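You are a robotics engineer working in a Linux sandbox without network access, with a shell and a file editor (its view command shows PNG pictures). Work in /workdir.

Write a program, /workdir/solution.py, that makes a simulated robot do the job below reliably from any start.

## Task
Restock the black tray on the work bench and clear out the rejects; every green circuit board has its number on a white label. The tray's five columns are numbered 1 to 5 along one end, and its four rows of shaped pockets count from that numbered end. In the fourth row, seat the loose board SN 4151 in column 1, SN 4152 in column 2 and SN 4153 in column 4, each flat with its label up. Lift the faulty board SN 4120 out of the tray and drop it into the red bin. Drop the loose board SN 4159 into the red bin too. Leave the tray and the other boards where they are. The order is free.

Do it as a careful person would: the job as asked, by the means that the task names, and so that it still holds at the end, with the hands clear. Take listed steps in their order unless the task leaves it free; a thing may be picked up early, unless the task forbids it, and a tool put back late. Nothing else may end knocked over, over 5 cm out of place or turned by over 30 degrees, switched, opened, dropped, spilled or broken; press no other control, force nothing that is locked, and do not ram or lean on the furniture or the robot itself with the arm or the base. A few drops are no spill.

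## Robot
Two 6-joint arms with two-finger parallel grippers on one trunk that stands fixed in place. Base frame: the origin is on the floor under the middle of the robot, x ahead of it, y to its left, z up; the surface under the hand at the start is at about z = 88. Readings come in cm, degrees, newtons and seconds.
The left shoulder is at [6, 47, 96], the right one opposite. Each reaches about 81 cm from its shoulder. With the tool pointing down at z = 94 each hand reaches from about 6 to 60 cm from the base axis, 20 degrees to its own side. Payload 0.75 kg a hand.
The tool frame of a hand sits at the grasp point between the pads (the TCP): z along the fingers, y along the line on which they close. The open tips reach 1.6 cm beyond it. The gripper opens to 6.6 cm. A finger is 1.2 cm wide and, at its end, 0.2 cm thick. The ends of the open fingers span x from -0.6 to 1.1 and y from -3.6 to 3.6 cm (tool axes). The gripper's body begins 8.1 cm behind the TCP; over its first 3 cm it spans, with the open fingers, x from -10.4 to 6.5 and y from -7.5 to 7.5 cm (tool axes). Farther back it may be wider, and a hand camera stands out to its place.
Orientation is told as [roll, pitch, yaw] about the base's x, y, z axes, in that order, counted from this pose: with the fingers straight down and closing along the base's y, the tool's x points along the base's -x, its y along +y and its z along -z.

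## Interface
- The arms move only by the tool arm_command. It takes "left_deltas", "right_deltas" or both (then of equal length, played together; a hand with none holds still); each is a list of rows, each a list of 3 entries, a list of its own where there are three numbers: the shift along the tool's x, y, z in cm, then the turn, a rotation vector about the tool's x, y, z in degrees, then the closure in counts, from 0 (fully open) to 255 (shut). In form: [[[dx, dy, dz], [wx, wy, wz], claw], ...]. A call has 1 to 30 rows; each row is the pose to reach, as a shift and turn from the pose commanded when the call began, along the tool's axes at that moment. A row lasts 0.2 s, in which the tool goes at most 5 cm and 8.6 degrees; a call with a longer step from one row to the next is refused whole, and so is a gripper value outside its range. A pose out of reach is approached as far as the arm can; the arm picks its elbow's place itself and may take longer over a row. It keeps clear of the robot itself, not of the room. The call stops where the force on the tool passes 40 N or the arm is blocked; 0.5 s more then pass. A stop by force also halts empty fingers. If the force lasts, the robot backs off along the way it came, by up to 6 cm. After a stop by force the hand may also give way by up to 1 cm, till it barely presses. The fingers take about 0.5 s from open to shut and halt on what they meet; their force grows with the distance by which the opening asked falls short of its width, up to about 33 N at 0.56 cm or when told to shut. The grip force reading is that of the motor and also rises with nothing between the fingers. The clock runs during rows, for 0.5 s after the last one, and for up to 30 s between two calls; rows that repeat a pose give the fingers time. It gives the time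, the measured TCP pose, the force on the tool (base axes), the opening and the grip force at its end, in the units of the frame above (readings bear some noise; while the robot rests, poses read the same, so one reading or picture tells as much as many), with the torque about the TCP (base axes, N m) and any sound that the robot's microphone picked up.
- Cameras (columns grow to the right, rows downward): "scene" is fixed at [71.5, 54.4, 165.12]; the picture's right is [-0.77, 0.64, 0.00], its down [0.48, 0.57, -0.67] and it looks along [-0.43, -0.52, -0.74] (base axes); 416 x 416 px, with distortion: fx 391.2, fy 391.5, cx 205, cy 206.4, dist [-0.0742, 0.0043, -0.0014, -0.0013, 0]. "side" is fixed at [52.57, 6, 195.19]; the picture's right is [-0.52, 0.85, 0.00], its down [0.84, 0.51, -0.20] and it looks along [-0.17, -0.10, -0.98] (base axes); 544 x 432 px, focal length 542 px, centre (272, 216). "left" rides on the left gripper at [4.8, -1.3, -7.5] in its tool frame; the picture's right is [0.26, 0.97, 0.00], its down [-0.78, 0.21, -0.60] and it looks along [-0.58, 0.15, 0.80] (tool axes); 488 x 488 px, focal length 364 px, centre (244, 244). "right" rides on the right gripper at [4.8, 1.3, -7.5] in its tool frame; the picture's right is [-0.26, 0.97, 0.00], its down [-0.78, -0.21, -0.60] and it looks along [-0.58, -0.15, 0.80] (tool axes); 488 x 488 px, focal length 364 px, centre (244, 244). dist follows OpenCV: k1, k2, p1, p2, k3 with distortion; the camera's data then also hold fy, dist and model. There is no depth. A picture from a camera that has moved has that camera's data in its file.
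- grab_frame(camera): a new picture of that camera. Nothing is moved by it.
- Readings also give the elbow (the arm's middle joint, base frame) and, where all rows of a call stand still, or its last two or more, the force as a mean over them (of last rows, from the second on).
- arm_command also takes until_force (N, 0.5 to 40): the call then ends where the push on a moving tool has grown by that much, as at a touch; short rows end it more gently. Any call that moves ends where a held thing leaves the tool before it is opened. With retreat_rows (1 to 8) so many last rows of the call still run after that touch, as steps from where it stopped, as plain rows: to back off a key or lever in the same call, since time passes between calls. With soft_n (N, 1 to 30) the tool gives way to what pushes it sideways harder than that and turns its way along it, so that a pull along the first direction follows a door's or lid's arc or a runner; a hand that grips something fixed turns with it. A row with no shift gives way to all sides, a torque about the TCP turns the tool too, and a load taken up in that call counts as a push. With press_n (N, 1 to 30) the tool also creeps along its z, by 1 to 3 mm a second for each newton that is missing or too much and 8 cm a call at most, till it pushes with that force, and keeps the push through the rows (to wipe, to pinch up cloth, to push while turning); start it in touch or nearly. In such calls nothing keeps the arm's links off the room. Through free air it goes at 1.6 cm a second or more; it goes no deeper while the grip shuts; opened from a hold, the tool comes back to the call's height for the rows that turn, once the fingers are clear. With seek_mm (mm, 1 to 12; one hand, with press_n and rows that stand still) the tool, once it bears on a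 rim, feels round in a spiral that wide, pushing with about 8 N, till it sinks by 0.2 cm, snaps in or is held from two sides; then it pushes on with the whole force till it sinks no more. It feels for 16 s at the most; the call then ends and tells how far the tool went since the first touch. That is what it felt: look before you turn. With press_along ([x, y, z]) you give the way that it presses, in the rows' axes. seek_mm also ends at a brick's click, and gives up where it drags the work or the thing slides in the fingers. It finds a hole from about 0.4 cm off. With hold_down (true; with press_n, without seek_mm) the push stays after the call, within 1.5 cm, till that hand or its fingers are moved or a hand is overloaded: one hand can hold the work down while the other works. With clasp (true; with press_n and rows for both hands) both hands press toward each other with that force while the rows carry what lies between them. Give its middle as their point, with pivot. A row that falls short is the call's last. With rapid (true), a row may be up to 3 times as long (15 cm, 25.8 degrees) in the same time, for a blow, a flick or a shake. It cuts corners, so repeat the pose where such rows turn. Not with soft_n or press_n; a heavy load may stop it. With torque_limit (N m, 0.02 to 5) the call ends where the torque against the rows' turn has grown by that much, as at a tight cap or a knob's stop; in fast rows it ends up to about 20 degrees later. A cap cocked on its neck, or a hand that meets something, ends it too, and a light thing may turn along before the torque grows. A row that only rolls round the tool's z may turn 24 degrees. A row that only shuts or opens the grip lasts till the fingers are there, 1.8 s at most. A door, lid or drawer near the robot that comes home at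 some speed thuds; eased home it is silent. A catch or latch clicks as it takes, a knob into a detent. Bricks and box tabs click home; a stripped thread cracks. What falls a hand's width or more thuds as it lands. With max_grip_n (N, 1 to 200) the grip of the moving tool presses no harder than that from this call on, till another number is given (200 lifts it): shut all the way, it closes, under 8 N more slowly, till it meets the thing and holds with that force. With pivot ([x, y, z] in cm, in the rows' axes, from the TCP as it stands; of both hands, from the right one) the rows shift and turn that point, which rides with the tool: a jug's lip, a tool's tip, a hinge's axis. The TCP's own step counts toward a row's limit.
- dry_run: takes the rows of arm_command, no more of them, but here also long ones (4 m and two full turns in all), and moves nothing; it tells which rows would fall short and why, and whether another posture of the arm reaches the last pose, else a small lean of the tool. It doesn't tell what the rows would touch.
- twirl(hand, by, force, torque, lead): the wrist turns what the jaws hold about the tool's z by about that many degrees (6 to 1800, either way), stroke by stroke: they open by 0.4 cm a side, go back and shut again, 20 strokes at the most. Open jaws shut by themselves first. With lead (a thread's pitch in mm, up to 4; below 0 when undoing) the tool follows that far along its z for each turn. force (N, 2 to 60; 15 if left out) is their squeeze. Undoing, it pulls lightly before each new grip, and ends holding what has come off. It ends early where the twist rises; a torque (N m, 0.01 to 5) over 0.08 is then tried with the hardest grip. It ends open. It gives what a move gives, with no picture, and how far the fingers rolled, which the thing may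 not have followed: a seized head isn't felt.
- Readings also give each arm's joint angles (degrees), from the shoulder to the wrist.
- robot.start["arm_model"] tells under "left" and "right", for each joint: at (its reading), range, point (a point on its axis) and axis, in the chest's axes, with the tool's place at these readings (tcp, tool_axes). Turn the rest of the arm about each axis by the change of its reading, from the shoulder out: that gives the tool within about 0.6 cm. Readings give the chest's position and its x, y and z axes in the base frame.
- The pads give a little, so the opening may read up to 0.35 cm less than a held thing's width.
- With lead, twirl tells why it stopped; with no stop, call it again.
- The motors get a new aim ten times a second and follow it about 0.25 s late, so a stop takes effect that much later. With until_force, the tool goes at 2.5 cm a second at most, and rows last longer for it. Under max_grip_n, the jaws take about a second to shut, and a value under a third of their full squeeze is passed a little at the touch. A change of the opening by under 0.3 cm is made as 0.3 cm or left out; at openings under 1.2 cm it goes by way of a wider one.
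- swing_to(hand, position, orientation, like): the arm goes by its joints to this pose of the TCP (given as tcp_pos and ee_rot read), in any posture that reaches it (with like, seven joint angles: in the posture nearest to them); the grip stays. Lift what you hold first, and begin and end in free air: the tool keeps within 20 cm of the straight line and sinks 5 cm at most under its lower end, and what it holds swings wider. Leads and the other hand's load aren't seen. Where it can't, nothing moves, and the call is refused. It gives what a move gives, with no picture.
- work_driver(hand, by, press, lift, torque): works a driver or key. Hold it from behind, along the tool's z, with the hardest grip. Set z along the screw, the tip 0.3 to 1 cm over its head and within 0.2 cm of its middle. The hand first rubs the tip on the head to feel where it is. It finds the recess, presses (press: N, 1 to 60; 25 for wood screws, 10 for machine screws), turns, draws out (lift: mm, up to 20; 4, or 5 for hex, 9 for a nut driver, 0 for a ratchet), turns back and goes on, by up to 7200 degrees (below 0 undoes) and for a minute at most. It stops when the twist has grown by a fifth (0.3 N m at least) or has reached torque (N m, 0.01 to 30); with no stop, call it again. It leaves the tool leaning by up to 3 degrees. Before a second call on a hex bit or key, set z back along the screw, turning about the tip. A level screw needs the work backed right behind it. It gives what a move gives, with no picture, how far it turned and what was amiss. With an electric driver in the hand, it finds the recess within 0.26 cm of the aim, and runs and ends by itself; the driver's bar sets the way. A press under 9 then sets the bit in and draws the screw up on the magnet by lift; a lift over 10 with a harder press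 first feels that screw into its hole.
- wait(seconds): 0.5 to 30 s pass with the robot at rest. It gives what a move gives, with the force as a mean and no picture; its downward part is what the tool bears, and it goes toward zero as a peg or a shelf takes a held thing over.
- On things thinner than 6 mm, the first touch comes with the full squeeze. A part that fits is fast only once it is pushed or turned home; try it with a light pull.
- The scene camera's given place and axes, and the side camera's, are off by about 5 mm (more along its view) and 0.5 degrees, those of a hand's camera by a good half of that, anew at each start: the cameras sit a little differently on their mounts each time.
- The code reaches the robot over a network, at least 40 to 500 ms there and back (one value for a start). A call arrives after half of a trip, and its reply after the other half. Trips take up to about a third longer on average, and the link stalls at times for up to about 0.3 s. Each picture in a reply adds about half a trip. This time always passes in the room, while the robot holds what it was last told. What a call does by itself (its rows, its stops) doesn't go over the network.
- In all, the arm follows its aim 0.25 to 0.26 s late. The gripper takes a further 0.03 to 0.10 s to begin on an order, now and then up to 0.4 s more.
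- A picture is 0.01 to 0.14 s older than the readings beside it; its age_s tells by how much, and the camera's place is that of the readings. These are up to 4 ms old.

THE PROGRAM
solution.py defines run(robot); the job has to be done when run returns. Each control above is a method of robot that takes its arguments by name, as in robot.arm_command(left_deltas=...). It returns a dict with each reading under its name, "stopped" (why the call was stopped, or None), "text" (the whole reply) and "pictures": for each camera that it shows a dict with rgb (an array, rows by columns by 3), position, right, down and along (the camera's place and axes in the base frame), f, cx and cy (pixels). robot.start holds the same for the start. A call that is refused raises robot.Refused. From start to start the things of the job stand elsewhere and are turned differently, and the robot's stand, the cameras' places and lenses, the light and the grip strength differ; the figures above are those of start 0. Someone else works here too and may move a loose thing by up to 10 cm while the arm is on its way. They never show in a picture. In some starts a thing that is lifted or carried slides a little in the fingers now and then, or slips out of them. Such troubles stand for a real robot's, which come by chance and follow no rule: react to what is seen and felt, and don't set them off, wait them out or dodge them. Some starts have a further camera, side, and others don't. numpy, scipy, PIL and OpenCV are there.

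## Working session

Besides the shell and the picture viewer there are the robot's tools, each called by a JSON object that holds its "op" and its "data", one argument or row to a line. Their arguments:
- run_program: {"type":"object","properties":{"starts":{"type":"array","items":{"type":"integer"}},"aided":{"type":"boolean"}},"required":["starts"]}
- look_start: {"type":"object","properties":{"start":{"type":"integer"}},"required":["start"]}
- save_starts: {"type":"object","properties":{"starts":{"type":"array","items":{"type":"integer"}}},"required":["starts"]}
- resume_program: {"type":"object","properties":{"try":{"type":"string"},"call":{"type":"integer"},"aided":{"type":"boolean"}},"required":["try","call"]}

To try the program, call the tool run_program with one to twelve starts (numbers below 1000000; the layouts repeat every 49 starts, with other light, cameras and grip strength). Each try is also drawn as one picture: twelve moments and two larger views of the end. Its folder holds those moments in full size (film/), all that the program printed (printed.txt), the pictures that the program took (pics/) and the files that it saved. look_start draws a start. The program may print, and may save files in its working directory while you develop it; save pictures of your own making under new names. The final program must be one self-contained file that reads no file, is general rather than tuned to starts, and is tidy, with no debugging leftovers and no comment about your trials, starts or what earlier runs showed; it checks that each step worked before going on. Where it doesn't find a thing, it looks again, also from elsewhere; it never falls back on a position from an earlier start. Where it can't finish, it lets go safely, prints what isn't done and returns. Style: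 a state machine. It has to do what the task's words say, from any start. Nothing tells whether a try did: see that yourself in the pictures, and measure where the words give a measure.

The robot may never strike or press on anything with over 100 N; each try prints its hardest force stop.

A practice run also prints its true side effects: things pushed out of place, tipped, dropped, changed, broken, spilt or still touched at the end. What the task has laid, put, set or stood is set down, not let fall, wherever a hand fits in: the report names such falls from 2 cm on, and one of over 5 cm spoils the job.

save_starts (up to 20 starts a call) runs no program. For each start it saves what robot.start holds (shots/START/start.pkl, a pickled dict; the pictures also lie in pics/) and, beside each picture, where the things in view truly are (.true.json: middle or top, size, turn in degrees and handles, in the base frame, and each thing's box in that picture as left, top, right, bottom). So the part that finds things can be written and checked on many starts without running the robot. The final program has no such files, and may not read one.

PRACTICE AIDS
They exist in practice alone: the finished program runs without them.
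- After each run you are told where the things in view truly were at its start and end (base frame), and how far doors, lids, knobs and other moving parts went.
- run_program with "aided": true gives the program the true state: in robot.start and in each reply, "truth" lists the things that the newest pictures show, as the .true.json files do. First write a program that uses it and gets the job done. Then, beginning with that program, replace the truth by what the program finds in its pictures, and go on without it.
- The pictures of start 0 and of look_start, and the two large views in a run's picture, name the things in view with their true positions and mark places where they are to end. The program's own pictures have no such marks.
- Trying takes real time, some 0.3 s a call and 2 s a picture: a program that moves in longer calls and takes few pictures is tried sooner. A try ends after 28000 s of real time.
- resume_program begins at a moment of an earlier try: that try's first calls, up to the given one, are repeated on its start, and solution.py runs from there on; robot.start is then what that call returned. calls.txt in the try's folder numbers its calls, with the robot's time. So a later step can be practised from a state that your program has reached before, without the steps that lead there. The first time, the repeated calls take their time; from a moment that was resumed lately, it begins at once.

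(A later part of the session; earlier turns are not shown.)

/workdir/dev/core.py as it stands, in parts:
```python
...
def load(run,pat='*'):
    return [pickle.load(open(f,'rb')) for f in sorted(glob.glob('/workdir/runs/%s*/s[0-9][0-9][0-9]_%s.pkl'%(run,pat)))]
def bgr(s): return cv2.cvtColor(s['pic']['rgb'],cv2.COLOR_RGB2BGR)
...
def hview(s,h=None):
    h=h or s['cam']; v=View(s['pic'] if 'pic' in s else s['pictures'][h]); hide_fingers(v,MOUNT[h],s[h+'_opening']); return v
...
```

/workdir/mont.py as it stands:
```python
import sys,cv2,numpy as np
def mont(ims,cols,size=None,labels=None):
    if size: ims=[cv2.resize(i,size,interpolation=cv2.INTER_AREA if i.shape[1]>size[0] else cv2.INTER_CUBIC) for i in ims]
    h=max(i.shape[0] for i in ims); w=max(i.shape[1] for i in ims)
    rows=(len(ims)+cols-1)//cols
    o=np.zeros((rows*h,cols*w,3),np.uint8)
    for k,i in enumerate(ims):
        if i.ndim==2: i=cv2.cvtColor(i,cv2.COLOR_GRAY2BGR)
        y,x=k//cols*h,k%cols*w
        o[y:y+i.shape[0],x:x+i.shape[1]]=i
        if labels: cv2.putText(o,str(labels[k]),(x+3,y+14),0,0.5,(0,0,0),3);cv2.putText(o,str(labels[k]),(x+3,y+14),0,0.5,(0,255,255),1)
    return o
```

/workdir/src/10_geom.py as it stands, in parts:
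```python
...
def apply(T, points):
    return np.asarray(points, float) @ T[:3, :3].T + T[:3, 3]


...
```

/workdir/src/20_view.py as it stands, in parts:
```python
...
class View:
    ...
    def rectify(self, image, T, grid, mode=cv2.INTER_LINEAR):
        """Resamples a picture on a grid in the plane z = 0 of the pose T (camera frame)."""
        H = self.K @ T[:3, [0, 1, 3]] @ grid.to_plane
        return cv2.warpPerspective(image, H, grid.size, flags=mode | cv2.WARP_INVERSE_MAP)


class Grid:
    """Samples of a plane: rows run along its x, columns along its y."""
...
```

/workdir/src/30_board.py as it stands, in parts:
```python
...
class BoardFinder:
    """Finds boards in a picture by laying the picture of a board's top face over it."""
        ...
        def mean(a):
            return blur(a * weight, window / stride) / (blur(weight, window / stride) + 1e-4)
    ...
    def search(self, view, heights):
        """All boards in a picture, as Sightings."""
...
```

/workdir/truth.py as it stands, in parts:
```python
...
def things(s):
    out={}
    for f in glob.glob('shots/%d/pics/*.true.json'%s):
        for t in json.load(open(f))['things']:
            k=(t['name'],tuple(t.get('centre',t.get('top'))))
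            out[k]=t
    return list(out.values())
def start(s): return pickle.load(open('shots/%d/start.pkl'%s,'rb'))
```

```bash
cd /workdir; cat src/30_board.py src/40_tray.py; cat dev/core.py dev/explib.py
```

```text
# ---------------------------------------------------------------- the circuit board
# Board frame: origin in the middle of the top face, x from the connector to the label, z up.

BOARD_OUTLINE = np.array([(-4.6, -2.9), (4.6, -2.9), (4.6, 2.9), (-1.4, 2.9), (-1.4, 1.0), (-4.6, 1.0)])
BOARD_THICKNESS = 0.16
CONNECTOR = (-4.27, -2.56, -2.7, 0.87, 0, 1.2)
TALL_PARTS = [CONNECTOR, (-2.56, -1.95, -2.4, 0.5, 0, 0.7), (1.3, 2.3, -2.4, -1.4, 0, 1.0), (2.9, 3.9, -2.2, -1.2, 0, 1.0)]
LOW_PARTS = [(-0.85, -0.35, -2.05, -0.85, 0, 0.25), (-1.35, -0.6, -0.3, 0.25, 0, 0.3), (-0.92, -0.05, 1.42, 2.52, 0, 0.35),
             (0.65, 1.72, -0.25, 0.8, 0, 0.15), (0.92, 1.52, 1.47, 2.28, 0, 0.35), (1.98, 2.88, 1.76, 2.23, 0, 0.35),
             (2.43, 2.82, -0.82, -0.05, 0, 0.2)]
FACE_GRID = Grid(-5.1, 5.1, -3.4, 3.4, 15)
COARSE = [(5.0, 24, 4, 12), (2.5, 14, 3, 10)]     # stages of alignment: blur, window, stride, rounds
FINE = [(1.3, 8, 2, 8), (0.6, 5, 1, 8)]

Sighting = namedtuple('Sighting', 'pose match share number')


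class BoardFinder:
    """Finds boards in a picture by laying the picture of a board's top face over it."""

    def __init__(self):
        face = cv2.imdecode(np.frombuffer(base64.b64decode(BOARD_FACE), np.uint8), cv2.IMREAD_COLOR)
        self.face = features(face[..., ::-1].astype(np.float32))
        body = np.zeros(self.face.shape[:2], np.uint8)
        cv2.fillPoly(body, [np.round(FACE_GRID.pixels(BOARD_OUTLINE) * 16).astype(np.int32)], 1, shift=4)
        self.body = cv2.erode(body, np.ones((3, 3), np.uint8))
        self.kernels = [(yaw, self.kernel(yaw)) for yaw in range(0, 360, 15)]

    def kernel(self, yaw):
        """Matched filter for a turned board, at 3 samples a cm; a perfect match gives about 1."""
        grid = Grid(-6.5, 6.5, -6.5, 6.5, 3)
        H = np.linalg.inv(FACE_GRID.to_plane) @ flat(0, 0, 0, -yaw)[:3, :3] @ grid.to_plane
        face, body = (cv2.warpPerspective(blur(a, 3), H, grid.size, flags=cv2.INTER_LINEAR | cv2.WARP_INVERSE_MAP)
                      for a in (self.face, self.body.astype(np.float32)))
        around = cv2.dilate(body, np.ones((5, 5)))
        dark = (face[..., 0] - (face[..., 0] * body).sum() / body.sum()) * (body > 0.9)
        dark -= dark.sum() * body / body.sum()
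        green = (face[..., 1] - 0.8 * (face[..., 1] * around).sum() / around.sum()) * around
        return cv2.merge([0.5 * dark / (dark ** 2).sum(), 0.5 * green / (green * face[..., 1]).sum()])

    def usable(self, view, T, fine):
        """Per channel, the samples of the face that this picture shows undisturbed."""
        eye = inv(T)[:3, 3]
        seen = view.rectify(view.clear, T, FACE_GRID, cv2.INTER_NEAREST)
        level = np.ones_like(seen)
        for part in TALL_PARTS + LOW_PARTS if fine else TALL_PARTS[2:]:
            c = box_corners(*part)
            fill_hull(level, FACE_GRID.pixels(c + (c - eye) * c[:, 2:] / (eye[2] - c[:, 2:])), 0)
        if fine:
            inner = seen * cv2.erode(level, np.ones((2, 2), np.uint8)) * self.body
            return cv2.merge([inner, inner]).astype(np.float32)
        return cv2.merge([seen * level * self.body * (FACE_GRID.x > -2.0).astype(np.uint8), seen * level]).astype(np.float32)

    @staticmethod
    def contrast(image, mask, sigma, window, stride):
        """Band-passed copy of an image with the same contrast everywhere; only masked samples count."""
        def shrink(a):
            return blur(a, sigma)[::stride, ::stride]

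        def mean(a):
            return blur(a * weight, window / stride) / (blur(weight, window / stride) + 1e-4)
        weight = shrink(mask)
        band = shrink(image * mask) / (weight + 1e-4)
        band -= mean(band)
        return band / np.sqrt(mean(band ** 2) + np.float32([0.03, 0.006]) ** 2), weight

    def align(self, view, T, stages, prior=None):
        """Refines a board's pose T (camera frame). Gives the pose, the match (-1 to 1) and the share in view.

        `prior` is a pose and six weights that hold the result near it."""
        match = share = 0.0
        for sigma, window, stride, rounds in stages:
            eye = inv(T)[:3, 3]
            if T[2, 3] < 4 or eye[2] < max(2.5, 0.2 * np.linalg.norm(eye)):
                return T, -1.0, 0.0
            fine = stride == 1
            mask = self.usable(view, T, fine)
            share = float((view.rectify(view.clear, T, FACE_GRID, cv2.INTER_NEAREST) * self.body).sum() / self.body.sum())
            if share < 0.12:
                return T, -1.0, share
            coarseness = FACE_GRID.per_cm * T[2, 3] / view.K[0, 0]
            source = blur(view.features, 0.4 / coarseness)
            model, weight = self.contrast(self.face, mask, math.hypot(sigma, 0.6 * coarseness), window, stride)
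            use = weight > 0.6
            x, y = FACE_GRID.x[::stride, ::stride, None], FACE_GRID.y[::stride, ::stride, None]
            for _ in range(rounds):
                seen, _ = self.contrast(view.rectify(source, T, FACE_GRID), mask, sigma, window, stride)
                error = (model - seen) * use
                trust = use * np.float32([1, 0.3 if fine else 1]) / (1 + (blur(error ** 2, 1.5 + 2 / stride) / 0.6) ** 2)
                gx, gy = np.gradient((model + seen) * (0.5 * FACE_GRID.per_cm / stride), axis=(0, 1))
                eye = inv(T)[:3, 3]
                gz = (gx * (x - eye[0]) + gy * (y - eye[1])) / eye[2]
                J = np.stack([gx, gy, gz, gz * y, -gz * x, gy * x - gx * y], -1)[use]
                weighted = J * trust[use][:, None]
                A, b = weighted.T @ J + np.diag([1, 1, 1, 30, 30, 30]), weighted.T @ error[use]
                if prior is not None:
                    off = inv(T) @ prior[0]
                    A += np.diag(prior[1])
                    b += prior[1] * np.r_[off[:3, 3], np.radians(turn_vector(off))]
                step = np.linalg.solve(A, b)
                step /= max(1, np.abs(step[:3]).max() / 1.0, np.abs(step[3:]).max() / 0.15)
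                T = T @ twist(step)
                if np.abs(step[:3]).max() + 4 * np.abs(step[3:]).max() < 0.004 * stride ** 2:
                    break
            channel = use & np.array([True, not fine])
            a, b = model[channel], seen[channel]
            match = float(a @ b / (np.linalg.norm(a) * np.linalg.norm(b) + 1e-6))
        return T, match, share

    def measure(self, view, T, prior=None):
        """The board near the pose T (camera frame) as a Sighting, or None."""
        T, match, _ = self.align(view, T, COARSE, prior)
        if match < 0.45:
            return None
        return self.refine(view, T, prior)

    def refine(self, view, T, prior=None):
        T, match, share = self.align(view, T, FINE, prior)
        return Sighting(T, match, share, self.read(view, T)) if match > 0.55 else None

    def guesses(self, view, z, reach=48):
        """Likely poses (base frame) of boards that lie about level at the height z, the best first."""
        x, y = view.camera[:2, 3]
        grid = Grid(x - reach, x + reach, y - reach, y + reach, 3)
        T = inv(view.camera) @ flat(0, 0, z, 0)
        ahead = (T[2, 0] * grid.x + T[2, 1] * grid.y + T[2, 3]) > 5
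        seen = view.rectify(view.clear, T, grid, cv2.INTER_NEAREST) * ahead
        top = view.rectify(blur(view.features, 40 / (view.camera[2, 3] - z)), T, grid)
        green = top[..., 1] * seen
        dark = (top[..., 0] - blur(top[..., 0] * seen, 5) / (blur(seen.astype(np.float32), 5) + 1e-3)) * seen
        best, best_yaw = np.zeros(seen.shape, np.float32), np.zeros(seen.shape)
        for yaw, kernel in self.kernels:
            score = cv2.filter2D(green, -1, kernel[..., 1]) + cv2.filter2D(dark * (blur(green, 3) > 0.015), -1, kernel[..., 0])
            best_yaw[score > best] = yaw
            best = np.maximum(best, score)
        peaks = np.argwhere((best == cv2.dilate(best, np.ones((9, 9)))) & (best > 0.12) & (blur(green, 4) > 0.015))
        peaks = sorted(map(tuple, peaks), key=lambda at: -best[at])[:24]
        return [flat(grid.x[at], grid.y[at], z, best_yaw[at]) for at in peaks]

    def search(self, view, heights):
        """All boards in a picture, as Sightings."""
        found = []
        for z in heights:
            for guess in self.guesses(view, z):
                if any(np.linalg.norm(view.pixels(s.pose[:3, 3]) - view.pixels((inv(view.camera) @ guess)[:3, 3]))
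                       < 2.5 * view.K[0, 0] / s.pose[2, 3] for s in found):
                    continue
                for yaw in (0, 180, 25, -25):
                    sighting = self.measure(view, inv(view.camera) @ guess @ flat(0, 0, 0, yaw))
                    if sighting:
                        if all(gap(sighting.pose, s.pose)[0] > 2.5 for s in found):
                            found.append(sighting)
                        break
        return found

    def read(self, view, T):
        return None


# ---------------------------------------------------------------- the tray
# Tray frame: origin in the middle of the insert's top, x toward the numbered end, y toward column 5.

ROWS, COLUMNS = range(1, 5), range(1, 6)
INSERT_HEIGHT = 4.35
SEAT_DEPTH = 1.09
TRAY_OUTER, TRAY_INNER, TRAY_RIM = (29.0, 21.0), (27.3, 19.3), 3.2
POCKET_OUTLINE = [[(-4.9, -2.6), (-4.9, -2.0)], [(-4.95, -1.87), (-5.25, -1.77), (-5.5, -1.4), (-5.55, -1.0), (-5.5, -0.6),
                  (-5.25, -0.23), (-4.95, -0.13)], [(-4.9, 0.0), (-4.9, 0.7)], [(-4.35, 1.24), (-1.8, 1.24)],
                  [(-1.68, 1.35), (-1.68, 2.6)], [(-1.1, 3.15), (4.35, 3.15)], [(4.9, 2.6), (4.9, -2.6)],
                  [(4.35, -3.15), (-4.35, -3.15)]]


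def pocket_middle(row, column):
    return np.array([16.2 - 11.2 * (row - 1), 7.35 * (column - 3), 0])


def seat(row, column):
    """Pose of a seated board in the tray's frame."""
    return pose(None, pocket_middle(row, column) - (0, 0, SEAT_DEPTH))


def pocket_edges(cells):
    """Points and tangents on the rims of these pockets."""
    points, tangents = [], []
    for line in POCKET_OUTLINE:
        line = np.c_[line, np.zeros(len(line))]
        for a, b in zip(line, line[1:]):
            n = max(1, round(np.linalg.norm(b - a) / 0.35))
            points += [a + (k + 0.5) / n * (b - a) for k in range(n)]
            tangents += [(a - b) / np.linalg.norm(b - a)] * n
    return np.vstack([points + pocket_middle(*cell) for cell in cells]), np.vstack([tangents] * len(cells))


def fit_pockets(view, T, cells, reaches, slack):
    """Fits pocket rims, starting from the tray's pose T (camera frame), which may be off by `slack` cm.

    Gives the pose, for each pocket the number of points looked for and found, and the information matrix."""
    points, tangents = pocket_edges(cells)

    def shown(T):
        P = apply(T, points)
        eye = inv(T)[:3, 3]
        at = view.pixels(P)
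        ok = (P[:, 2] > 3) & view.inside(at, 6) & (np.linalg.norm(P, axis=1) < min(60, 2.6 * eye[2]))
        ok[ok] = view.clear[at[ok, 1].astype(int), at[ok, 0].astype(int)] > 0
        return ok
    image = view.features[..., 0] - 12 * np.maximum(view.features[..., 1] - 0.02, 0)
    middle = inv(T)[:3, 3] * (1, 1, 0)
    lever = np.eye(6)
    lever[:3, 3:] = np.cross(middle, np.eye(3))
    prior = T, lever.T @ np.diag([1 / slack ** 2] * 3 + [1 / (0.03 * slack) ** 2] * 3) @ lever
    T, looked, found, information = fit_edges(view, image, T, points, tangents, reaches, prior, shown)
    return T, looked.reshape(len(cells), -1).sum(axis=1), found.reshape(len(cells), -1).sum(axis=1), information


POCKETS = [(row, column) for row in ROWS for column in COLUMNS]


def find_tray(view, sightings):
    """The tray's pose (camera frame), from a board in one of its pockets and the extent of the pockets' lattice."""
    cells = [(row, column) for row in range(-3, 6) for column in range(-4, 7)]
    for sighting in sorted(sightings, key=lambda s: s.pose[2, 3] / s.share):
        T = sighting.pose @ inv(seat(1, 1))
        for span, reaches in ((0, (5, 3)), (1, (7, 4)), (2, (7, 4)), (5, (5, 3))):
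            near = [cell for cell in cells if max(abs(cell[0] - 1), abs(cell[1] - 1)) <= span]
            T, looked, found, _ = fit_pockets(view, T, near, reaches, 0.5)
            if found[near.index((1, 1))] < max(20, 0.5 * looked[near.index((1, 1))]):
                break
        else:
            support = dict(zip(cells, found - 0.35 * looked))
            scores = sorted(((sum(support[r - row + 1, c - column + 1] for r, c in POCKETS), row, column)
                             for row, column in POCKETS), reverse=True)
            if scores[0][0] > 100 and scores[0][0] - scores[1][0] > 25:
                return T @ seat(1, 1) @ inv(seat(*scores[0][1:]))
    return None
import sys,os,glob,pickle,time,json
sys.path.insert(0,'/workdir')
import base64,math,cv2,numpy as np
from scipy.spatial.transform import Rotation
from collections import namedtuple
from mont import mont
np.set_printoptions(precision=2,suppress=True,linewidth=200)
BOARD_FACE=open('/workdir/dev/face.txt').read()
for f in sorted(glob.glob('/workdir/src/[1-4]*.py')): exec(compile(open(f).read(),f,'exec'))
def load(run,pat='*'):
    return [pickle.load(open(f,'rb')) for f in sorted(glob.glob('/workdir/runs/%s*/s[0-9][0-9][0-9]_%s.pkl'%(run,pat)))]
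def bgr(s): return cv2.cvtColor(s['pic']['rgb'],cv2.COLOR_RGB2BGR)
def draw(im,v,T,P,col=(0,0,255),closed=True,s=1):
    P=np.asarray(P,float)
    if P.shape[1]==2: P=np.c_[P,np.zeros(len(P))]
    q=(v.pixels(apply(T,P))+.5)*s-.5
    cv2.polylines(im,[np.round(np.clip(q,-1e4,1e4)*16).astype(np.int32)],closed,col,1,cv2.LINE_AA,4)
MOUNT={'left':pose(turn([-31.164,-23.989,72.442]),[4.82,-1.29,-7.45]),'right':pose(turn([-25.691,-33.379,100.8]),[4.82,1.29,-7.45])}
def hview(s,h=None):
    h=h or s['cam']; v=View(s['pic'] if 'pic' in s else s['pictures'][h]); hide_fingers(v,MOUNT[h],s[h+'_opening']); return v
def overlay(v,boards=(),tray=None):
    im=v.rgb[...,::-1].astype(np.uint8).copy()
    cv2.drawContours(im,cv2.findContours(v.clear,cv2.RETR_LIST,cv2.CHAIN_APPROX_SIMPLE)[0],-1,(255,128,0),1)
    for s in boards:
        draw(im,v,s.pose,BOARD_OUTLINE); cv2.putText(im,'%.2f %s'%(s.match,s.number or ''),tuple(int(a) for a in v.pixels(s.pose[:3,3])-(25,0)),0,.45,(255,0,255),2)
    if tray is not None:
        P=apply(tray,pocket_edges(POCKETS)[0])
        for p in v.pixels(P[P[:,2]>2]):
            if v.inside(p): im[int(round(p[1])),int(round(p[0]))]=(0,255,255)
        for a,b in (TRAY_OUTER,TRAY_INNER):
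            for u0,u1 in (((-a,-b),(-a,b)),((-a,b),(a,b)),((a,b),(a,-b)),((a,-b),(-a,-b))):
                L=np.c_[np.linspace(u0,u1,40),np.full(40,TRAY_RIM)]; L=L[apply(tray,L)[:,2]>3]
                if len(L)>1: draw(im,v,tray,L,(0,255,0),False)
    return im
import numpy as np, cv2, pickle, time, math
from scipy.spatial.transform import Rotation as Rot
R0=np.diag([-1.,1.,-1.])
def rpy(r,p,y): return Rot.from_euler('xyz',[r,p,y],degrees=True).as_matrix()@R0
class X:
    def __init__(s,robot):
        s.r=robot; s.last=robot.start; s.claw={'left':0,'right':0}; s.n=0; s.log=[]
    def pose(s,h): return np.array(s.last[h+'_tcp_pos'],float), rpy(*s.last[h+'_ee_rot'])
    def upd(s,rep,tag=''):
        s.last={**s.last,**rep}; return rep
    def show(s,h,tag=''):
        L=s.last
        print(tag,'t=%.1f'%L['time_s'],L[h+'_tcp_pos'],L[h+'_ee_rot'],'F',L[h+'_ft_force'],'op',L[h+'_opening'],L[h+'_finger_force'],'stop',L['stopped'],list(L['pictures']))
    def rel(s,h,d,w=(0,0,0),claw=None,step=3.,astep=7.,hold=0,**kw):
        if claw is not None: s.claw[h]=claw
        d=np.array(d,float); w=np.array(w,float)
        n=int(max(1,math.ceil(np.linalg.norm(d)/step),math.ceil(np.linalg.norm(w)/astep)))
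        rows=[[list(map(float,d*(i+1)/n)),list(map(float,w*(i+1)/n)),int(s.claw[h])] for i in range(n)]
        rows+= [rows[-1]]*hold
        return s.upd(s.r.arm_command(**{h+'_deltas':rows},**kw))
    def go(s,h,p,R,**kw):
        p0,Rc=s.pose(h)
        return s.rel(h,Rc.T@(np.array(p)-p0),np.degrees(Rot.from_matrix(Rc.T@R).as_rotvec()),**kw)
    def snap(s,cam,tag):
        pic=s.last['pictures'].get(cam)
        if pic is None:
            rep=s.r.grab_frame(camera=cam); pic=rep['pictures'][cam]
            s.last={**s.last,**rep}
        s.n+=1
        pickle.dump({**{k:v for k,v in s.last.items() if k!='pictures'},'pic':pic,'cam':cam,'tag':tag},open('s%03d_%s.pkl'%(s.n,tag),'wb'))
        return pic
CAMP={'left':np.array([4.8,-1.3,-7.5]),'right':np.array([4.8,1.3,-7.5])}
def camR(robot,h):
    p=robot.start['pictures'][h]; Rc=np.array([p['right'],p['down'],p['along']]).T
    Rt=rpy(*robot.start[h+'_ee_rot'])
    return Rt.T@Rc, Rt.T@(p['position']-np.array(robot.start[h+'_tcp_pos']))
def aim(robot,h,R,pt,dist):
    Rc,pc=camR(robot,h)
    return np.array(pt)-R@(pc+Rc[:,2]*dist)
```

View /workdir/start0/pics/000_scene.png

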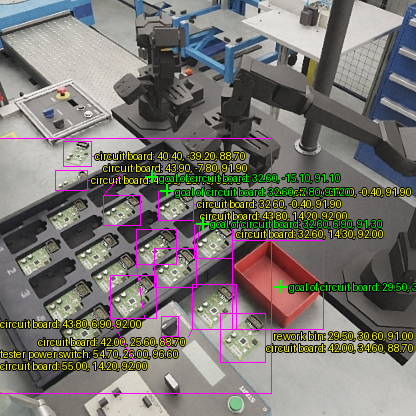

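View /workdir/start0/pics/000_side.png

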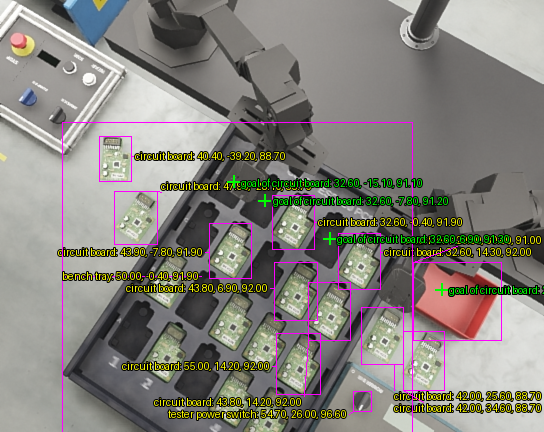

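```bash
cd /workdir; ls runs/003_start0 runs/004_start0 runs/005_start0 | head -150; cat truth.py snaps.py mont.py; cat dev/e3.py; python3 -c "
from truth import *
for t in things(0): print(t)
" | cut -c1-330
```

```text
runs/003_start0:
calls.txt
film
film.png
pics
printed.txt
s001_L106.pkl
s002_L100.pkl
s003_L96.pkl
s004_L93.pkl
s005_Lp30.pkl
s006_Lp30low.pkl
s007_D5.pkl
s008_D5low.pkl
s009_D4low.pkl
s010_D4p30.pkl
s011_half.pkl
s012_shut.pkl
solution.py

runs/004_start0:
calls.txt
film
film.png
pics
printed.txt
s001_far.pkl
s002_B29_30_18.pkl
s003_B29_33_15.pkl
s004_B20_33_14.pkl
s005_B40_20_15.pkl
s006_B29_0_17.pkl
s007_B-20_25_16.pkl
s008_B-61_25_16.pkl
s009_B-61_0_17.pkl
s010_B-20_10_17.pkl
s011_B60_25_17.pkl
s012_B119_25_17.pkl
s013_B119_0_18.pkl
s014_B170_25_18.pkl
s015_st0.pkl
s016_st0_1.pkl
s017_st0_3.pkl
s018_st0_5.pkl
s019_st0_7.pkl
s020_st1_1.pkl
s021_st1_3.pkl
s022_st1_5.pkl
s023_st1_7.pkl
s024_st2_1.pkl
s025_st2_3.pkl
s026_st2_5.pkl
s027_st2_7.pkl
s028_fingA.pkl
s029_fingB.pkl
s030_fingBown.pkl
s031_fingC.pkl
s032_sceneC.pkl
solution.py

runs/005_start0:
calls.txt
film
film.png
fric.pkl
pics
printed.txt
s001_Tl0.pkl
s002_Tl1.pkl
s003_Tl2.pkl
s004_Tl3.pkl
s005_Tl4.pkl
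s006_Tl5.pkl
s007_Tl6.pkl
s008_Tl7.pkl
s009_Fl0.pkl
s010_Fl100.pkl
s011_Fl190.pkl
s012_Tr0.pkl
s013_Tr1.pkl
s014_Tr2.pkl
s015_Tr3.pkl
s016_Tr4.pkl
s017_Tr5.pkl
s018_Tr6.pkl
s019_Tr7.pkl
s020_Fr0.pkl
s021_Fr100.pkl
s022_Fr190.pkl
solution.py
import json,glob,pickle
def things(s):
    out={}
    for f in glob.glob('shots/%d/pics/*.true.json'%s):
        for t in json.load(open(f))['things']:
            k=(t['name'],tuple(t.get('centre',t.get('top'))))
            out[k]=t
    return list(out.values())
def start(s): return pickle.load(open('shots/%d/start.pkl'%s,'rb'))
import glob,pickle,cv2,sys
from mont import mont
def load(run,pat='*'):
    return [pickle.load(open(f,'rb')) for f in sorted(glob.glob('runs/%s*/s[0-9][0-9][0-9]_%s.pkl'%(run,pat)))]
def bgr(s): return cv2.cvtColor(s['pic']['rgb'],cv2.COLOR_RGB2BGR)
if __name__=='__main__':
    S=load(sys.argv[1]); 
    if len(sys.argv)>2: S=S[int(sys.argv[2]):int(sys.argv[3])]
    cv2.imwrite('v/a.png',mont([bgr(s) for s in S],4,labels=[s['tag'] for s in S]))
import sys,cv2,numpy as np
def mont(ims,cols,size=None,labels=None):
    if size: ims=[cv2.resize(i,size,interpolation=cv2.INTER_AREA if i.shape[1]>size[0] else cv2.INTER_CUBIC) for i in ims]
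    h=max(i.shape[0] for i in ims); w=max(i.shape[1] for i in ims)
    rows=(len(ims)+cols-1)//cols
    o=np.zeros((rows*h,cols*w,3),np.uint8)
    for k,i in enumerate(ims):
        if i.ndim==2: i=cv2.cvtColor(i,cv2.COLOR_GRAY2BGR)
        y,x=k//cols*h,k%cols*w
        o[y:y+i.shape[0],x:x+i.shape[1]]=i
        if labels: cv2.putText(o,str(labels[k]),(x+3,y+14),0,0.5,(0,0,0),3);cv2.putText(o,str(labels[k]),(x+3,y+14),0,0.5,(0,255,255),1)
    return o
def run(robot):
    x=X(robot); idx=[0,1,3,4,5,6]
    T=robot.start['truth']; T=T['things'] if isinstance(T,dict) else T
    d4=[t for t in T if t['name'].endswith('D4')][0]['top']; d4=np.array(d4)
    log=[]
    def fk(h,q):
        M=robot.start['arm_model'][h]; R=np.eye(3); p=np.zeros(3)
        for i in idx:
            Ri=Rot.from_rotvec(np.array(M['axis'][i])*(q[i]-M['at'][i]),degrees=True).as_matrix(); c=np.array(M['point'][i])
            p=p+R@(c-Ri@c); R=R@Ri
        return p+R@np.array(M['tcp'])+[0,0,96],R@np.array(M['tool_axes']).T
    for h,sg,y0 in (('left',1,d4[1]),('right',-1,d4[1]-18)):
        other='right' if h=='left' else 'left'
        x.go(other,[25,-sg*38,112],rpy(0,0,0),hold=2,claw=0)
        for k,(dx,dy,z,pitch,yaw) in enumerate([(-8,0,115,10,0),(-3,0,108,25,0),(-3,3*sg,101,25,0),(-5,0,100,0,0),(-3,0,101,20,-45),(-3,0,101,20,-90),(-3,0,99,0,-90),(-3,0,97,0,-90)]):
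            R=rpy(0,pitch,yaw)
            for i in range(2): x.go(h,[d4[0]+dx,y0+dy,z],R,hold=2,claw=190 if k>5 else 0)
            x.show(h); x.snap(h,'T%s%d'%(h[0],k))
        x.go(h,[d4[0]-3,y0,102],rpy(0,0,-90),hold=3)
        q=np.array(x.last[h+'_joint angles']); off=np.zeros(7)
        unit=np.array([.2,.3,0,.4,.4,.4,.3])
        for s in [1]*6+[-1]*12+[1]*9+[-3]*3+[3]*3:
            p0,Ra=fk(h,q+off); off=off+s*unit; p1,Rb=fk(h,q+off)
            rep=x.rel(h,Ra.T@(p1-p0),Rot.from_matrix(Ra.T@Rb).as_rotvec(degrees=True),hold=1)
            log.append((h,q,off.copy(),{k:v for k,v in rep.items() if k not in('text','truth','pictures')}))
        for i in range(4):
            rep=robot.wait(seconds=2); log.append((h,q,off.copy(),{k:v for k,v in rep.items() if k not in('text','truth','pictures')}))
        x.upd(rep)
        x.go(h,[d4[0],y0,108],rpy(0,0,0),hold=0,claw=0)
        x.go(h,[d4[0]+8,sg*48,106],rpy(0,10,0),hold=2)
        for c in (0,100,190):
            x.rel(h,[0,0,0],claw=c,hold=4); x.snap(h,'F%s%d'%(h[0],c))
    pickle.dump(log,open('fric.pkl','wb'))
{'name': 'circuit board', 'centre': [47.9, -28.1, 88.7], 'size': [5.8, 9.2, 1.4], 'yaw': 88.0, 'tilt': 0, 'foot_top_z': [88.0, 89.3]}
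{'name': 'bench tray pocket D1', 'top': [32.6, -15.1, 91.1], 'size': [6.3, 9.8], 'yaw': 90.0}
{'name': 'circuit board', 'centre': [40.4, -39.2, 88.7], 'size': [5.8, 9.2, 1.4], 'yaw': 119.0, 'tilt': 0, 'foot_top_z': [88.0, 89.3]}
{'name': 'bench tray pocket D2', 'top': [32.6, -7.8, 91.2], 'size': [6.3, 9.8], 'yaw': 90.0}
{'name': 'circuit board', 'centre': [42.0, 25.6, 88.7], 'size': [5.8, 9.2, 1.4], 'yaw': 90.0, 'tilt': 0, 'foot_top_z': [88.0, 89.3], 'box': [251, 137, 319, 226]}
{'name': 'bench tray pocket D4', 'top': [32.6, 6.9, 91.3], 'size': [6.3, 9.8], 'yaw': 90.0}
{'name': 'circuit board', 'centre': [32.6, 14.3, 92.0], 'size': [5.8, 9.2, 1.4], 'yaw': 90.0, 'tilt': 0, 'foot_top_z': [91.3, 92.7], 'box': [154, 0, 236, 133]}
{'name': 'rework bin', 'centre': [29.5, 30.6, 91.0], 'size': [16.0, 11.5, 6.0], 'yaw': -90.0, 'tilt': 0, 'foot_top_z': [88.0, 94.0], 'box': [285, 0, 488, 180]}
{'name': 'circuit board', 'centre': [42.0, 34.6, 88.7], 'size': [5.8, 9.2, 1.4], 'yaw': 90.0, 'tilt': 0, 'foot_top_z': [88.0, 89.3], 'box': [326, 159, 396, 236]}
{'name': 'circuit board', 'centre': [32.6, -0.4, 91.9], 'size': [5.8, 9.2, 1.4], 'yaw': 89.0, 'tilt': 0, 'foot_top_z': [91.2, 92.6], 'box': [0, 0, 40, 88]}
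{'name': 'circuit board', 'centre': [43.9, -7.8, 91.9], 'size': [5.8, 9.2, 1.4], 'yaw': 90.0, 'tilt': 0, 'foot_top_z': [91.2, 92.6]}
{'name': 'circuit board', 'centre': [43.8, 14.2, 92.0], 'size': [5.8, 9.2, 1.4], 'yaw': 90.0, 'tilt': 0, 'foot_top_z': [91.3, 92.7], 'box': [141, 141, 207, 235]}
{'name': 'circuit board', 'centre': [43.8, 6.9, 92.0], 'size': [5.8, 9.2, 1.4], 'yaw': 90.0, 'tilt': 0, 'foot_top_z': [91.3, 92.7], 'box': [61, 120, 129, 220]}
{'name': 'bench tray', 'centre': [50.0, -0.4, 91.9], 'size': [42.0, 58.0, 7.5], 'yaw': 90.0, 'tilt': 0, 'foot_top_z': [88.0, 95.8], 'box': [0, 0, 307, 423]}
{'name': 'tester power switch', 'centre': [54.7, 26.0, 96.6], 'handles': [[54.7, 26.0, 97.3]], 'moves': 'turns', 'axis': [0.0, 0.0, -1.0], 'pivot': [54.7, 26.0, 95.5], 'now': 0.0, 'shut_open': [0.0, 90.0], 'box': [249, 309, 276, 346]}
{'name': 'circuit board', 'centre': [55.0, 14.2, 92.0], 'size': [5.8, 9.2, 1.4], 'yaw': 90.0, 'tilt': 0, 'foot_top_z': [91.3, 92.7], 'box': [133, 241, 187, 307]}
```

```bash
cd /workdir; python3 - <<'E'
import sys; sys.path.insert(0,'dev')
from core import *
S=load('005_start3')
S=[S[i] for i in (0,1,2,3,5,6,7,8,13)]
cv2.imwrite('v/a.png',mont([bgr(s) for s in S],3,labels=[s['tag']+' '+str(s[s['cam']+'_tcp_pos']) for s in S]))
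E
python3 - <<'E'
import sys; sys.path.insert(0,'/workdir')
from truth import *
import numpy as np
for s in range(40):
    T=things(s)
    tr=[t for t in T if t['name']=='bench tray']
    b=[t for t in T if t['name']=='rework bin']
    lo=[t for t in T if t['name']=='circuit board' and t['centre'][2]<90]
    st=start(s)
    print(s,tr[0]['centre'][:2] if tr else None,'bin',(b[0]['centre'][:2],b[0]['yaw']) if b else None,[(t['centre'][0],t['centre'][1],int(t['yaw'])-90) for t in sorted(lo,key=lambda t:t['centre'][1])])
E
```

```text
0 [50.0, -0.4] bin ([29.5, 30.6], -90.0) [(40.4, -39.2, 29), (47.9, -28.1, -2), (42.0, 25.6, 0), (42.0, 34.6, 0)]
1 None bin ([39.5, 28.9], -90.0) [(50.6, -40.4, 83), (50.6, -28.1, -2), (52.0, 23.9, 0), (52.0, 32.9, 0)]
2 [53.0, -2.0] bin ([32.5, 29.0], -90.0) [(48.3, -38.3, -31), (35.7, -37.4, -175), (45.0, 24.0, 0), (45.0, 33.0, 0)]
3 [50.0, -1.7] bin ([29.5, 29.3], -90.0) [(41.0, -41.5, -137), (28.6, -39.9, 30), (42.0, 24.3, 0), (42.0, 33.3, 0)]
4 [55.0, 3.1] bin ([33.2, 37.0], 108.0) [(49.2, -34.0, -19), (45.9, -24.5, -9), (47.0, 29.1, 0), (47.0, 38.1, 0)]
5 [50.0, -0.3] bin ([28.8, 31.7], -101.0) [(29.0, -35.2, -195), (47.1, -28.5, -126), (42.0, 26.1, 0), (42.0, 35.1, 0)]
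6 None bin ([44.3, 30.0], 111.0) [(62.2, -38.3, 8), (52.2, -28.3, -183), (60.6, 24.0, 0), (60.6, 33.0, 0)]
7 None bin ([41.7, 29.0], -90.0) [(50.1, -32.5, -171), (61.2, -29.3, 4), (54.2, 24.0, 0), (54.2, 33.0, 0)]
8 [50.0, -2.5] bin ([29.5, 28.5], -90.0) [(39.4, -41.5, -157), (43.1, -29.3, -186), (42.0, 23.5, 0), (42.0, 32.5, 0)]
9 [50.0, -4.6] bin ([29.5, 26.4], -90.0) [(30.8, -40.5, 2), (43.0, -30.6, 0), (42.0, 21.4, 0), (42.0, 30.4, 0)]
10 [55.0, -15.2] bin ([34.5, 15.8], -90.0) [(50.8, -49.7, -175), (48.6, -41.0, -181), (47.0, 10.8, 0), (47.0, 19.8, 0)]
11 None bin ([38.3, 29.9], 94.0) [(45.9, -40.1, 79), (54.3, -28.3, -178), (52.0, 23.2, 0), (52.0, 32.2, 0)]
12 [55.0, -8.6] bin ([34.5, 22.4], -90.0) [(38.8, -46.2, -251), (40.4, -36.0, -4), (47.0, 17.4, 0), (47.0, 26.4, 0)]
13 [50.0, -3.6] bin ([28.7, 30.4], -77.0) [(43.0, -39.3, 20), (43.0, -29.6, 0), (42.0, 22.4, 0), (42.0, 31.4, 0)]
14 [60.0, -3.2] bin ([38.5, 35.2], 100.0) [(50.8, -40.8, -99), (53.0, -29.2, 0), (52.0, 22.8, 0), (52.0, 31.8, 0)]
15 [50.0, -4.2] bin ([29.5, 26.8], -90.0) [(28.2, -39.4, -255), (46.5, -38.1, -74), (42.0, 21.8, 0), (42.0, 30.8, 0)]
16 [50.0, -5.1] bin ([29.1, 35.2], -85.0) [(29.6, -48.0, -255), (43.0, -31.0, 0), (42.0, 21.0, 0), (42.0, 30.0, 0)]
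17 [50.0, -4.1] bin ([29.5, 26.9], -90.0) [(31.4, -31.5, 3), (44.7, -30.6, -180), (42.0, 21.9, 0), (42.0, 30.9, 0)]
18 [53.4, -7.0] bin ([29.5, 29.8], 176.0) [(44.8, -43.0, -146), (40.0, -33.0, -5), (45.4, 19.0, 0), (45.4, 28.0, 0)]
19 [55.0, -9.2] bin ([34.5, 21.8], -90.0) [(39.3, -37.8, -232), (50.9, -36.6, -176), (47.0, 16.8, 0), (47.0, 25.8, 0)]
20 [50.0, -6.3] bin ([29.5, 24.9], -90.0) [(41.0, -45.3, -199), (39.7, -32.4, 10), (42.0, 19.9, 0), (42.0, 28.9, 0)]
21 [57.8, 3.0] bin ([37.3, 34.0], -90.0) [(37.0, -30.6, -40), (50.8, -23.0, 0), (49.8, 29.0, 0), (49.8, 38.0, 0)]
22 None bin ([29.5, 35.5], -90.0) [(39.7, -39.0, 2), (32.3, -28.5, 10), (42.0, 30.5, 0), (42.0, 39.5, 0)]
23 [55.0, -0.1] bin ([35.0, 37.7], -89.0) [(33.0, -32.2, -2), (51.0, -27.8, -2), (47.0, 26.0, 0), (47.0, 35.0, 0)]
24 [53.7, -7.0] bin ([30.5, 35.2], -13.0) [(45.5, -37.6, -157), (33.5, -35.6, -23), (45.7, 19.0, 0), (45.7, 28.0, 0)]
25 [50.0, -8.0] bin ([29.5, 23.0], -90.0) [(38.5, -47.8, -142), (41.6, -35.0, 0), (42.0, 18.0, 0), (42.0, 27.0, 0)]
26 [50.0, 4.5] bin ([29.5, 35.5], -90.0) [(45.1, -32.5, -155), (31.6, -26.4, -161), (42.0, 30.5, 0), (42.0, 39.5, 0)]
27 None bin ([34.5, 28.8], -90.0) [(39.5, -40.5, 30), (52.9, -32.5, -72), (47.0, 23.8, 0), (47.0, 32.8, 0)]
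28 [50.0, -3.3] bin ([28.0, 29.6], 99.0) [(43.4, -42.4, -262), (32.6, -30.1, -185), (42.0, 22.7, 0), (42.0, 31.7, 0)]
29 [55.0, -0.2] bin ([34.5, 30.8], -90.0) [(46.5, -36.3, 27), (41.1, -26.6, -12), (47.0, 25.8, 0), (47.0, 34.8, 0)]
30 [50.0, -7.8] bin ([29.5, 23.2], -90.0) [(42.0, -47.7, -244), (43.0, -33.8, 0), (42.0, 18.2, 0), (42.0, 27.2, 0)]
31 [50.0, -15.1] bin ([29.5, 15.9], -90.0) [(42.8, -49.8, -197), (43.0, -41.1, 0), (42.0, 10.9, 0), (42.0, 19.9, 0)]
32 None bin ([38.8, 28.8], -95.0) [(43.0, -38.4, -22), (57.6, -34.6, 2), (54.9, 19.0, 0), (54.9, 28.0, 0)]
33 [52.6, -12.0] bin ([29.1, 20.2], -177.0) [(31.2, -47.3, -106), (45.6, -38.0, 0), (44.6, 14.0, 0), (44.6, 23.0, 0)]
34 [58.1, -2.0] bin ([34.1, 38.2], -81.0) [(35.1, -34.8, -16), (51.1, -28.0, 0), (50.1, 24.0, 0), (50.1, 33.0, 0)]
35 [50.0, -9.8] bin ([29.5, 21.2], -90.0) [(45.4, -39.8, -194), (27.5, -38.4, -215), (42.0, 16.2, 0), (42.0, 25.2, 0)]
36 [50.0, 4.4] bin ([30.0, 38.6], 90.0) [(30.9, -34.2, -151), (43.0, -21.6, 0), (42.0, 30.4, 0), (42.0, 39.4, 0)]
37 [53.3, -2.0] bin ([28.0, 33.3], 99.0) [(33.0, -35.5, 37), (46.3, -28.0, 0), (45.3, 24.0, 0), (45.3, 33.0, 0)]
38 [60.0, -3.0] bin ([37.7, 30.6], -102.0) [(38.8, -37.2, 53), (51.3, -29.8, -4), (52.0, 23.0, 0), (52.0, 32.0, 0)]
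39 [50.0, -4.5] bin ([27.9, 30.7], 85.0) [(42.2, -36.3, -17), (32.2, -34.0, 82), (42.0, 21.5, 0), (42.0, 30.5, 0)]
```

View /workdir/v/a.png

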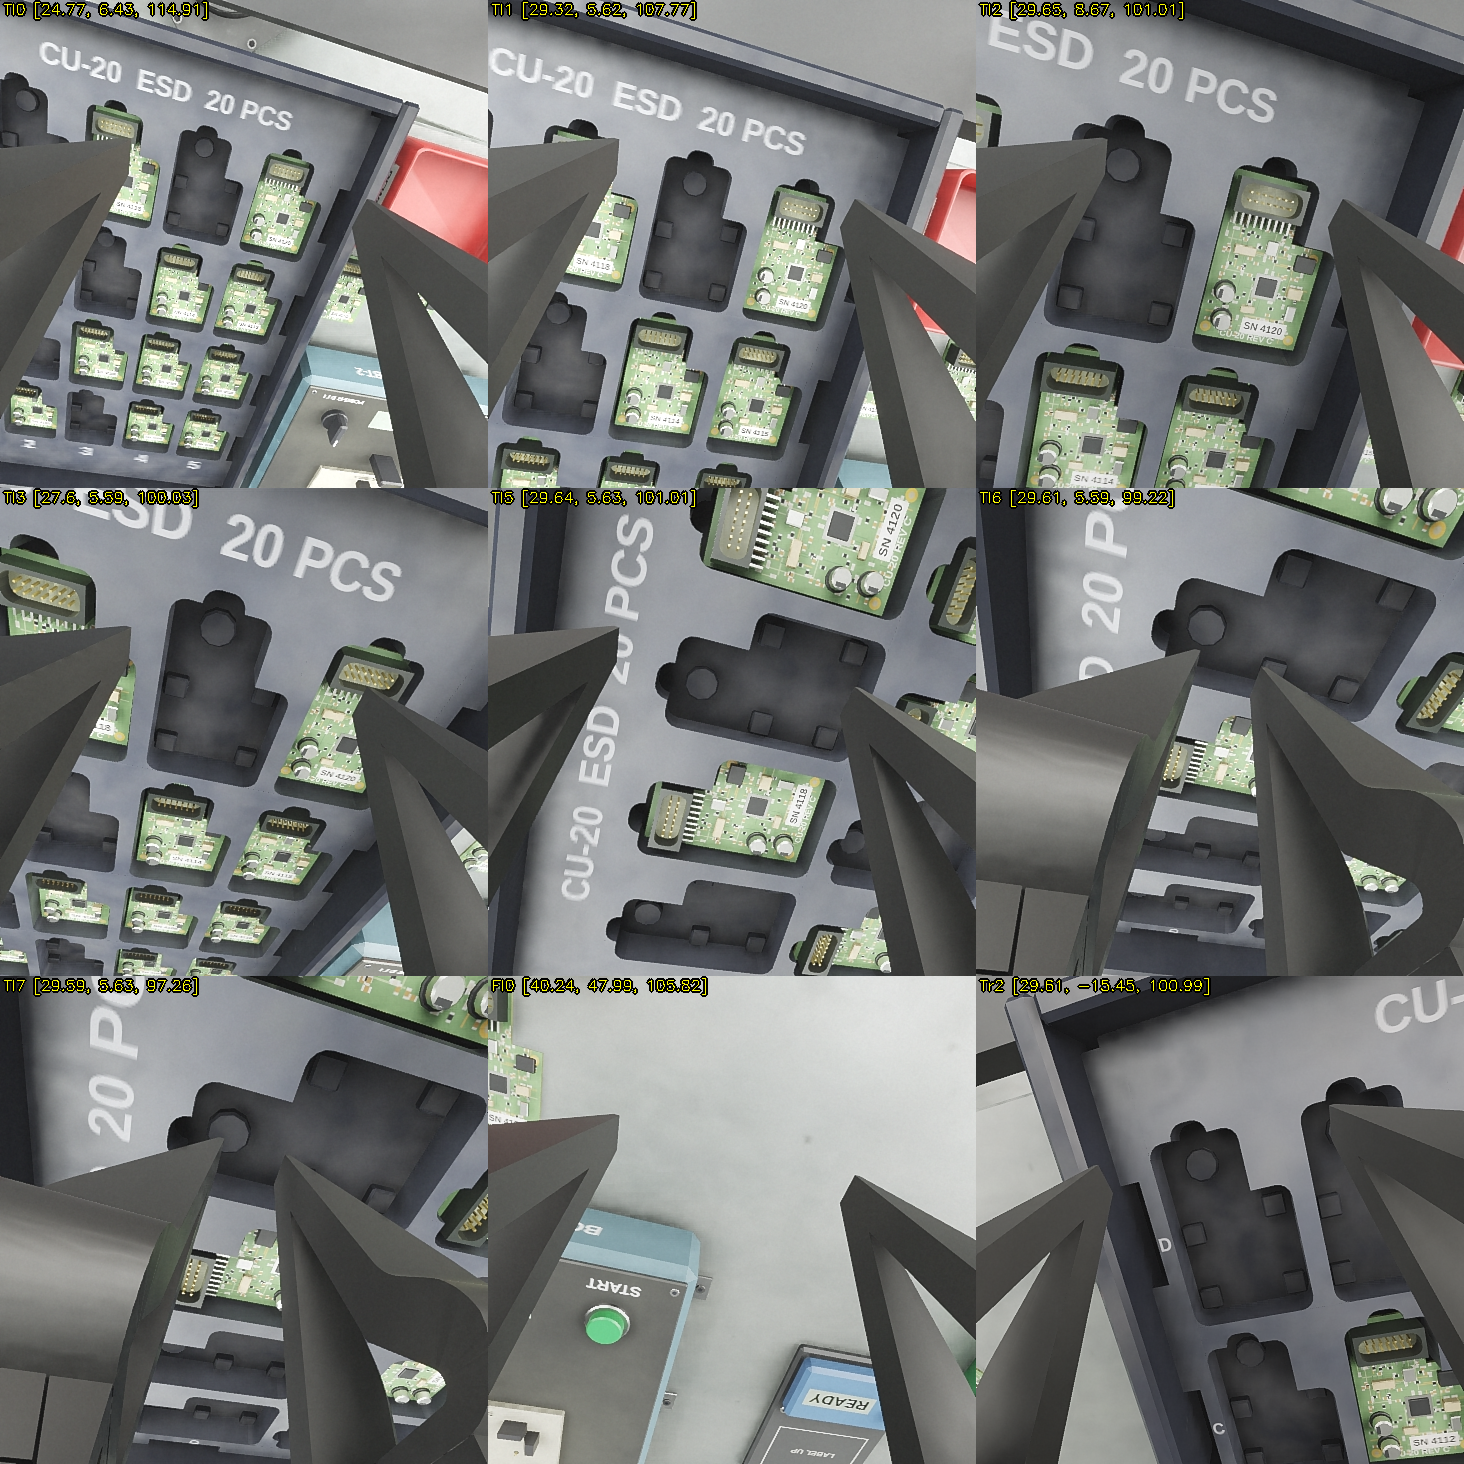

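```bash
cd /workdir; fc-list 2>/dev/null | head; find / -name "*.ttf" -o -name "*.otf" 2>/dev/null | grep -v proc | head -20; cat > dev/t10.py <<'E'
from core import *
B=BoardFinder()
out=[]
G=Grid(3.05,4.15,-0.7,2.3,60)
for run in ('003_start0','004_start0','005_start0','005_start3','005_start13'):
    for s in load(run):
        if s['cam'] not in('left','right'): continue
        v=hview(s)
        for b in B.search(v,(88.16,91.26)):
            d=np.linalg.norm(apply(b.pose,[3.6,1.2,0]))
            cl=v.rectify(v.clear,b.pose,G,cv2.INTER_NEAREST).mean()
            if cl<0.99: continue
            im=v.rectify(v.rgb,b.pose,G,cv2.INTER_CUBIC)
            out.append((d,run,s['tag'],(v.camera@b.pose)[:3,3],im,b.pose,b.match))
out.sort(key=lambda o:o[0])
pickle.dump(out,open('dev/labels.pkl','wb'))
print(len(out))
cv2.imwrite('v/a.png',mont([np.clip(o[4][...,::-1],0,255).astype(np.uint8) for o in out[:160]],8,labels=['%d %.0f'%(i,o[0]) for i,o in enumerate(out[:160])]))
E
time python3 dev/t10.py
```

```text
143
real	1m44.737s
user	1m44.725s
sys	0m0.167s
```

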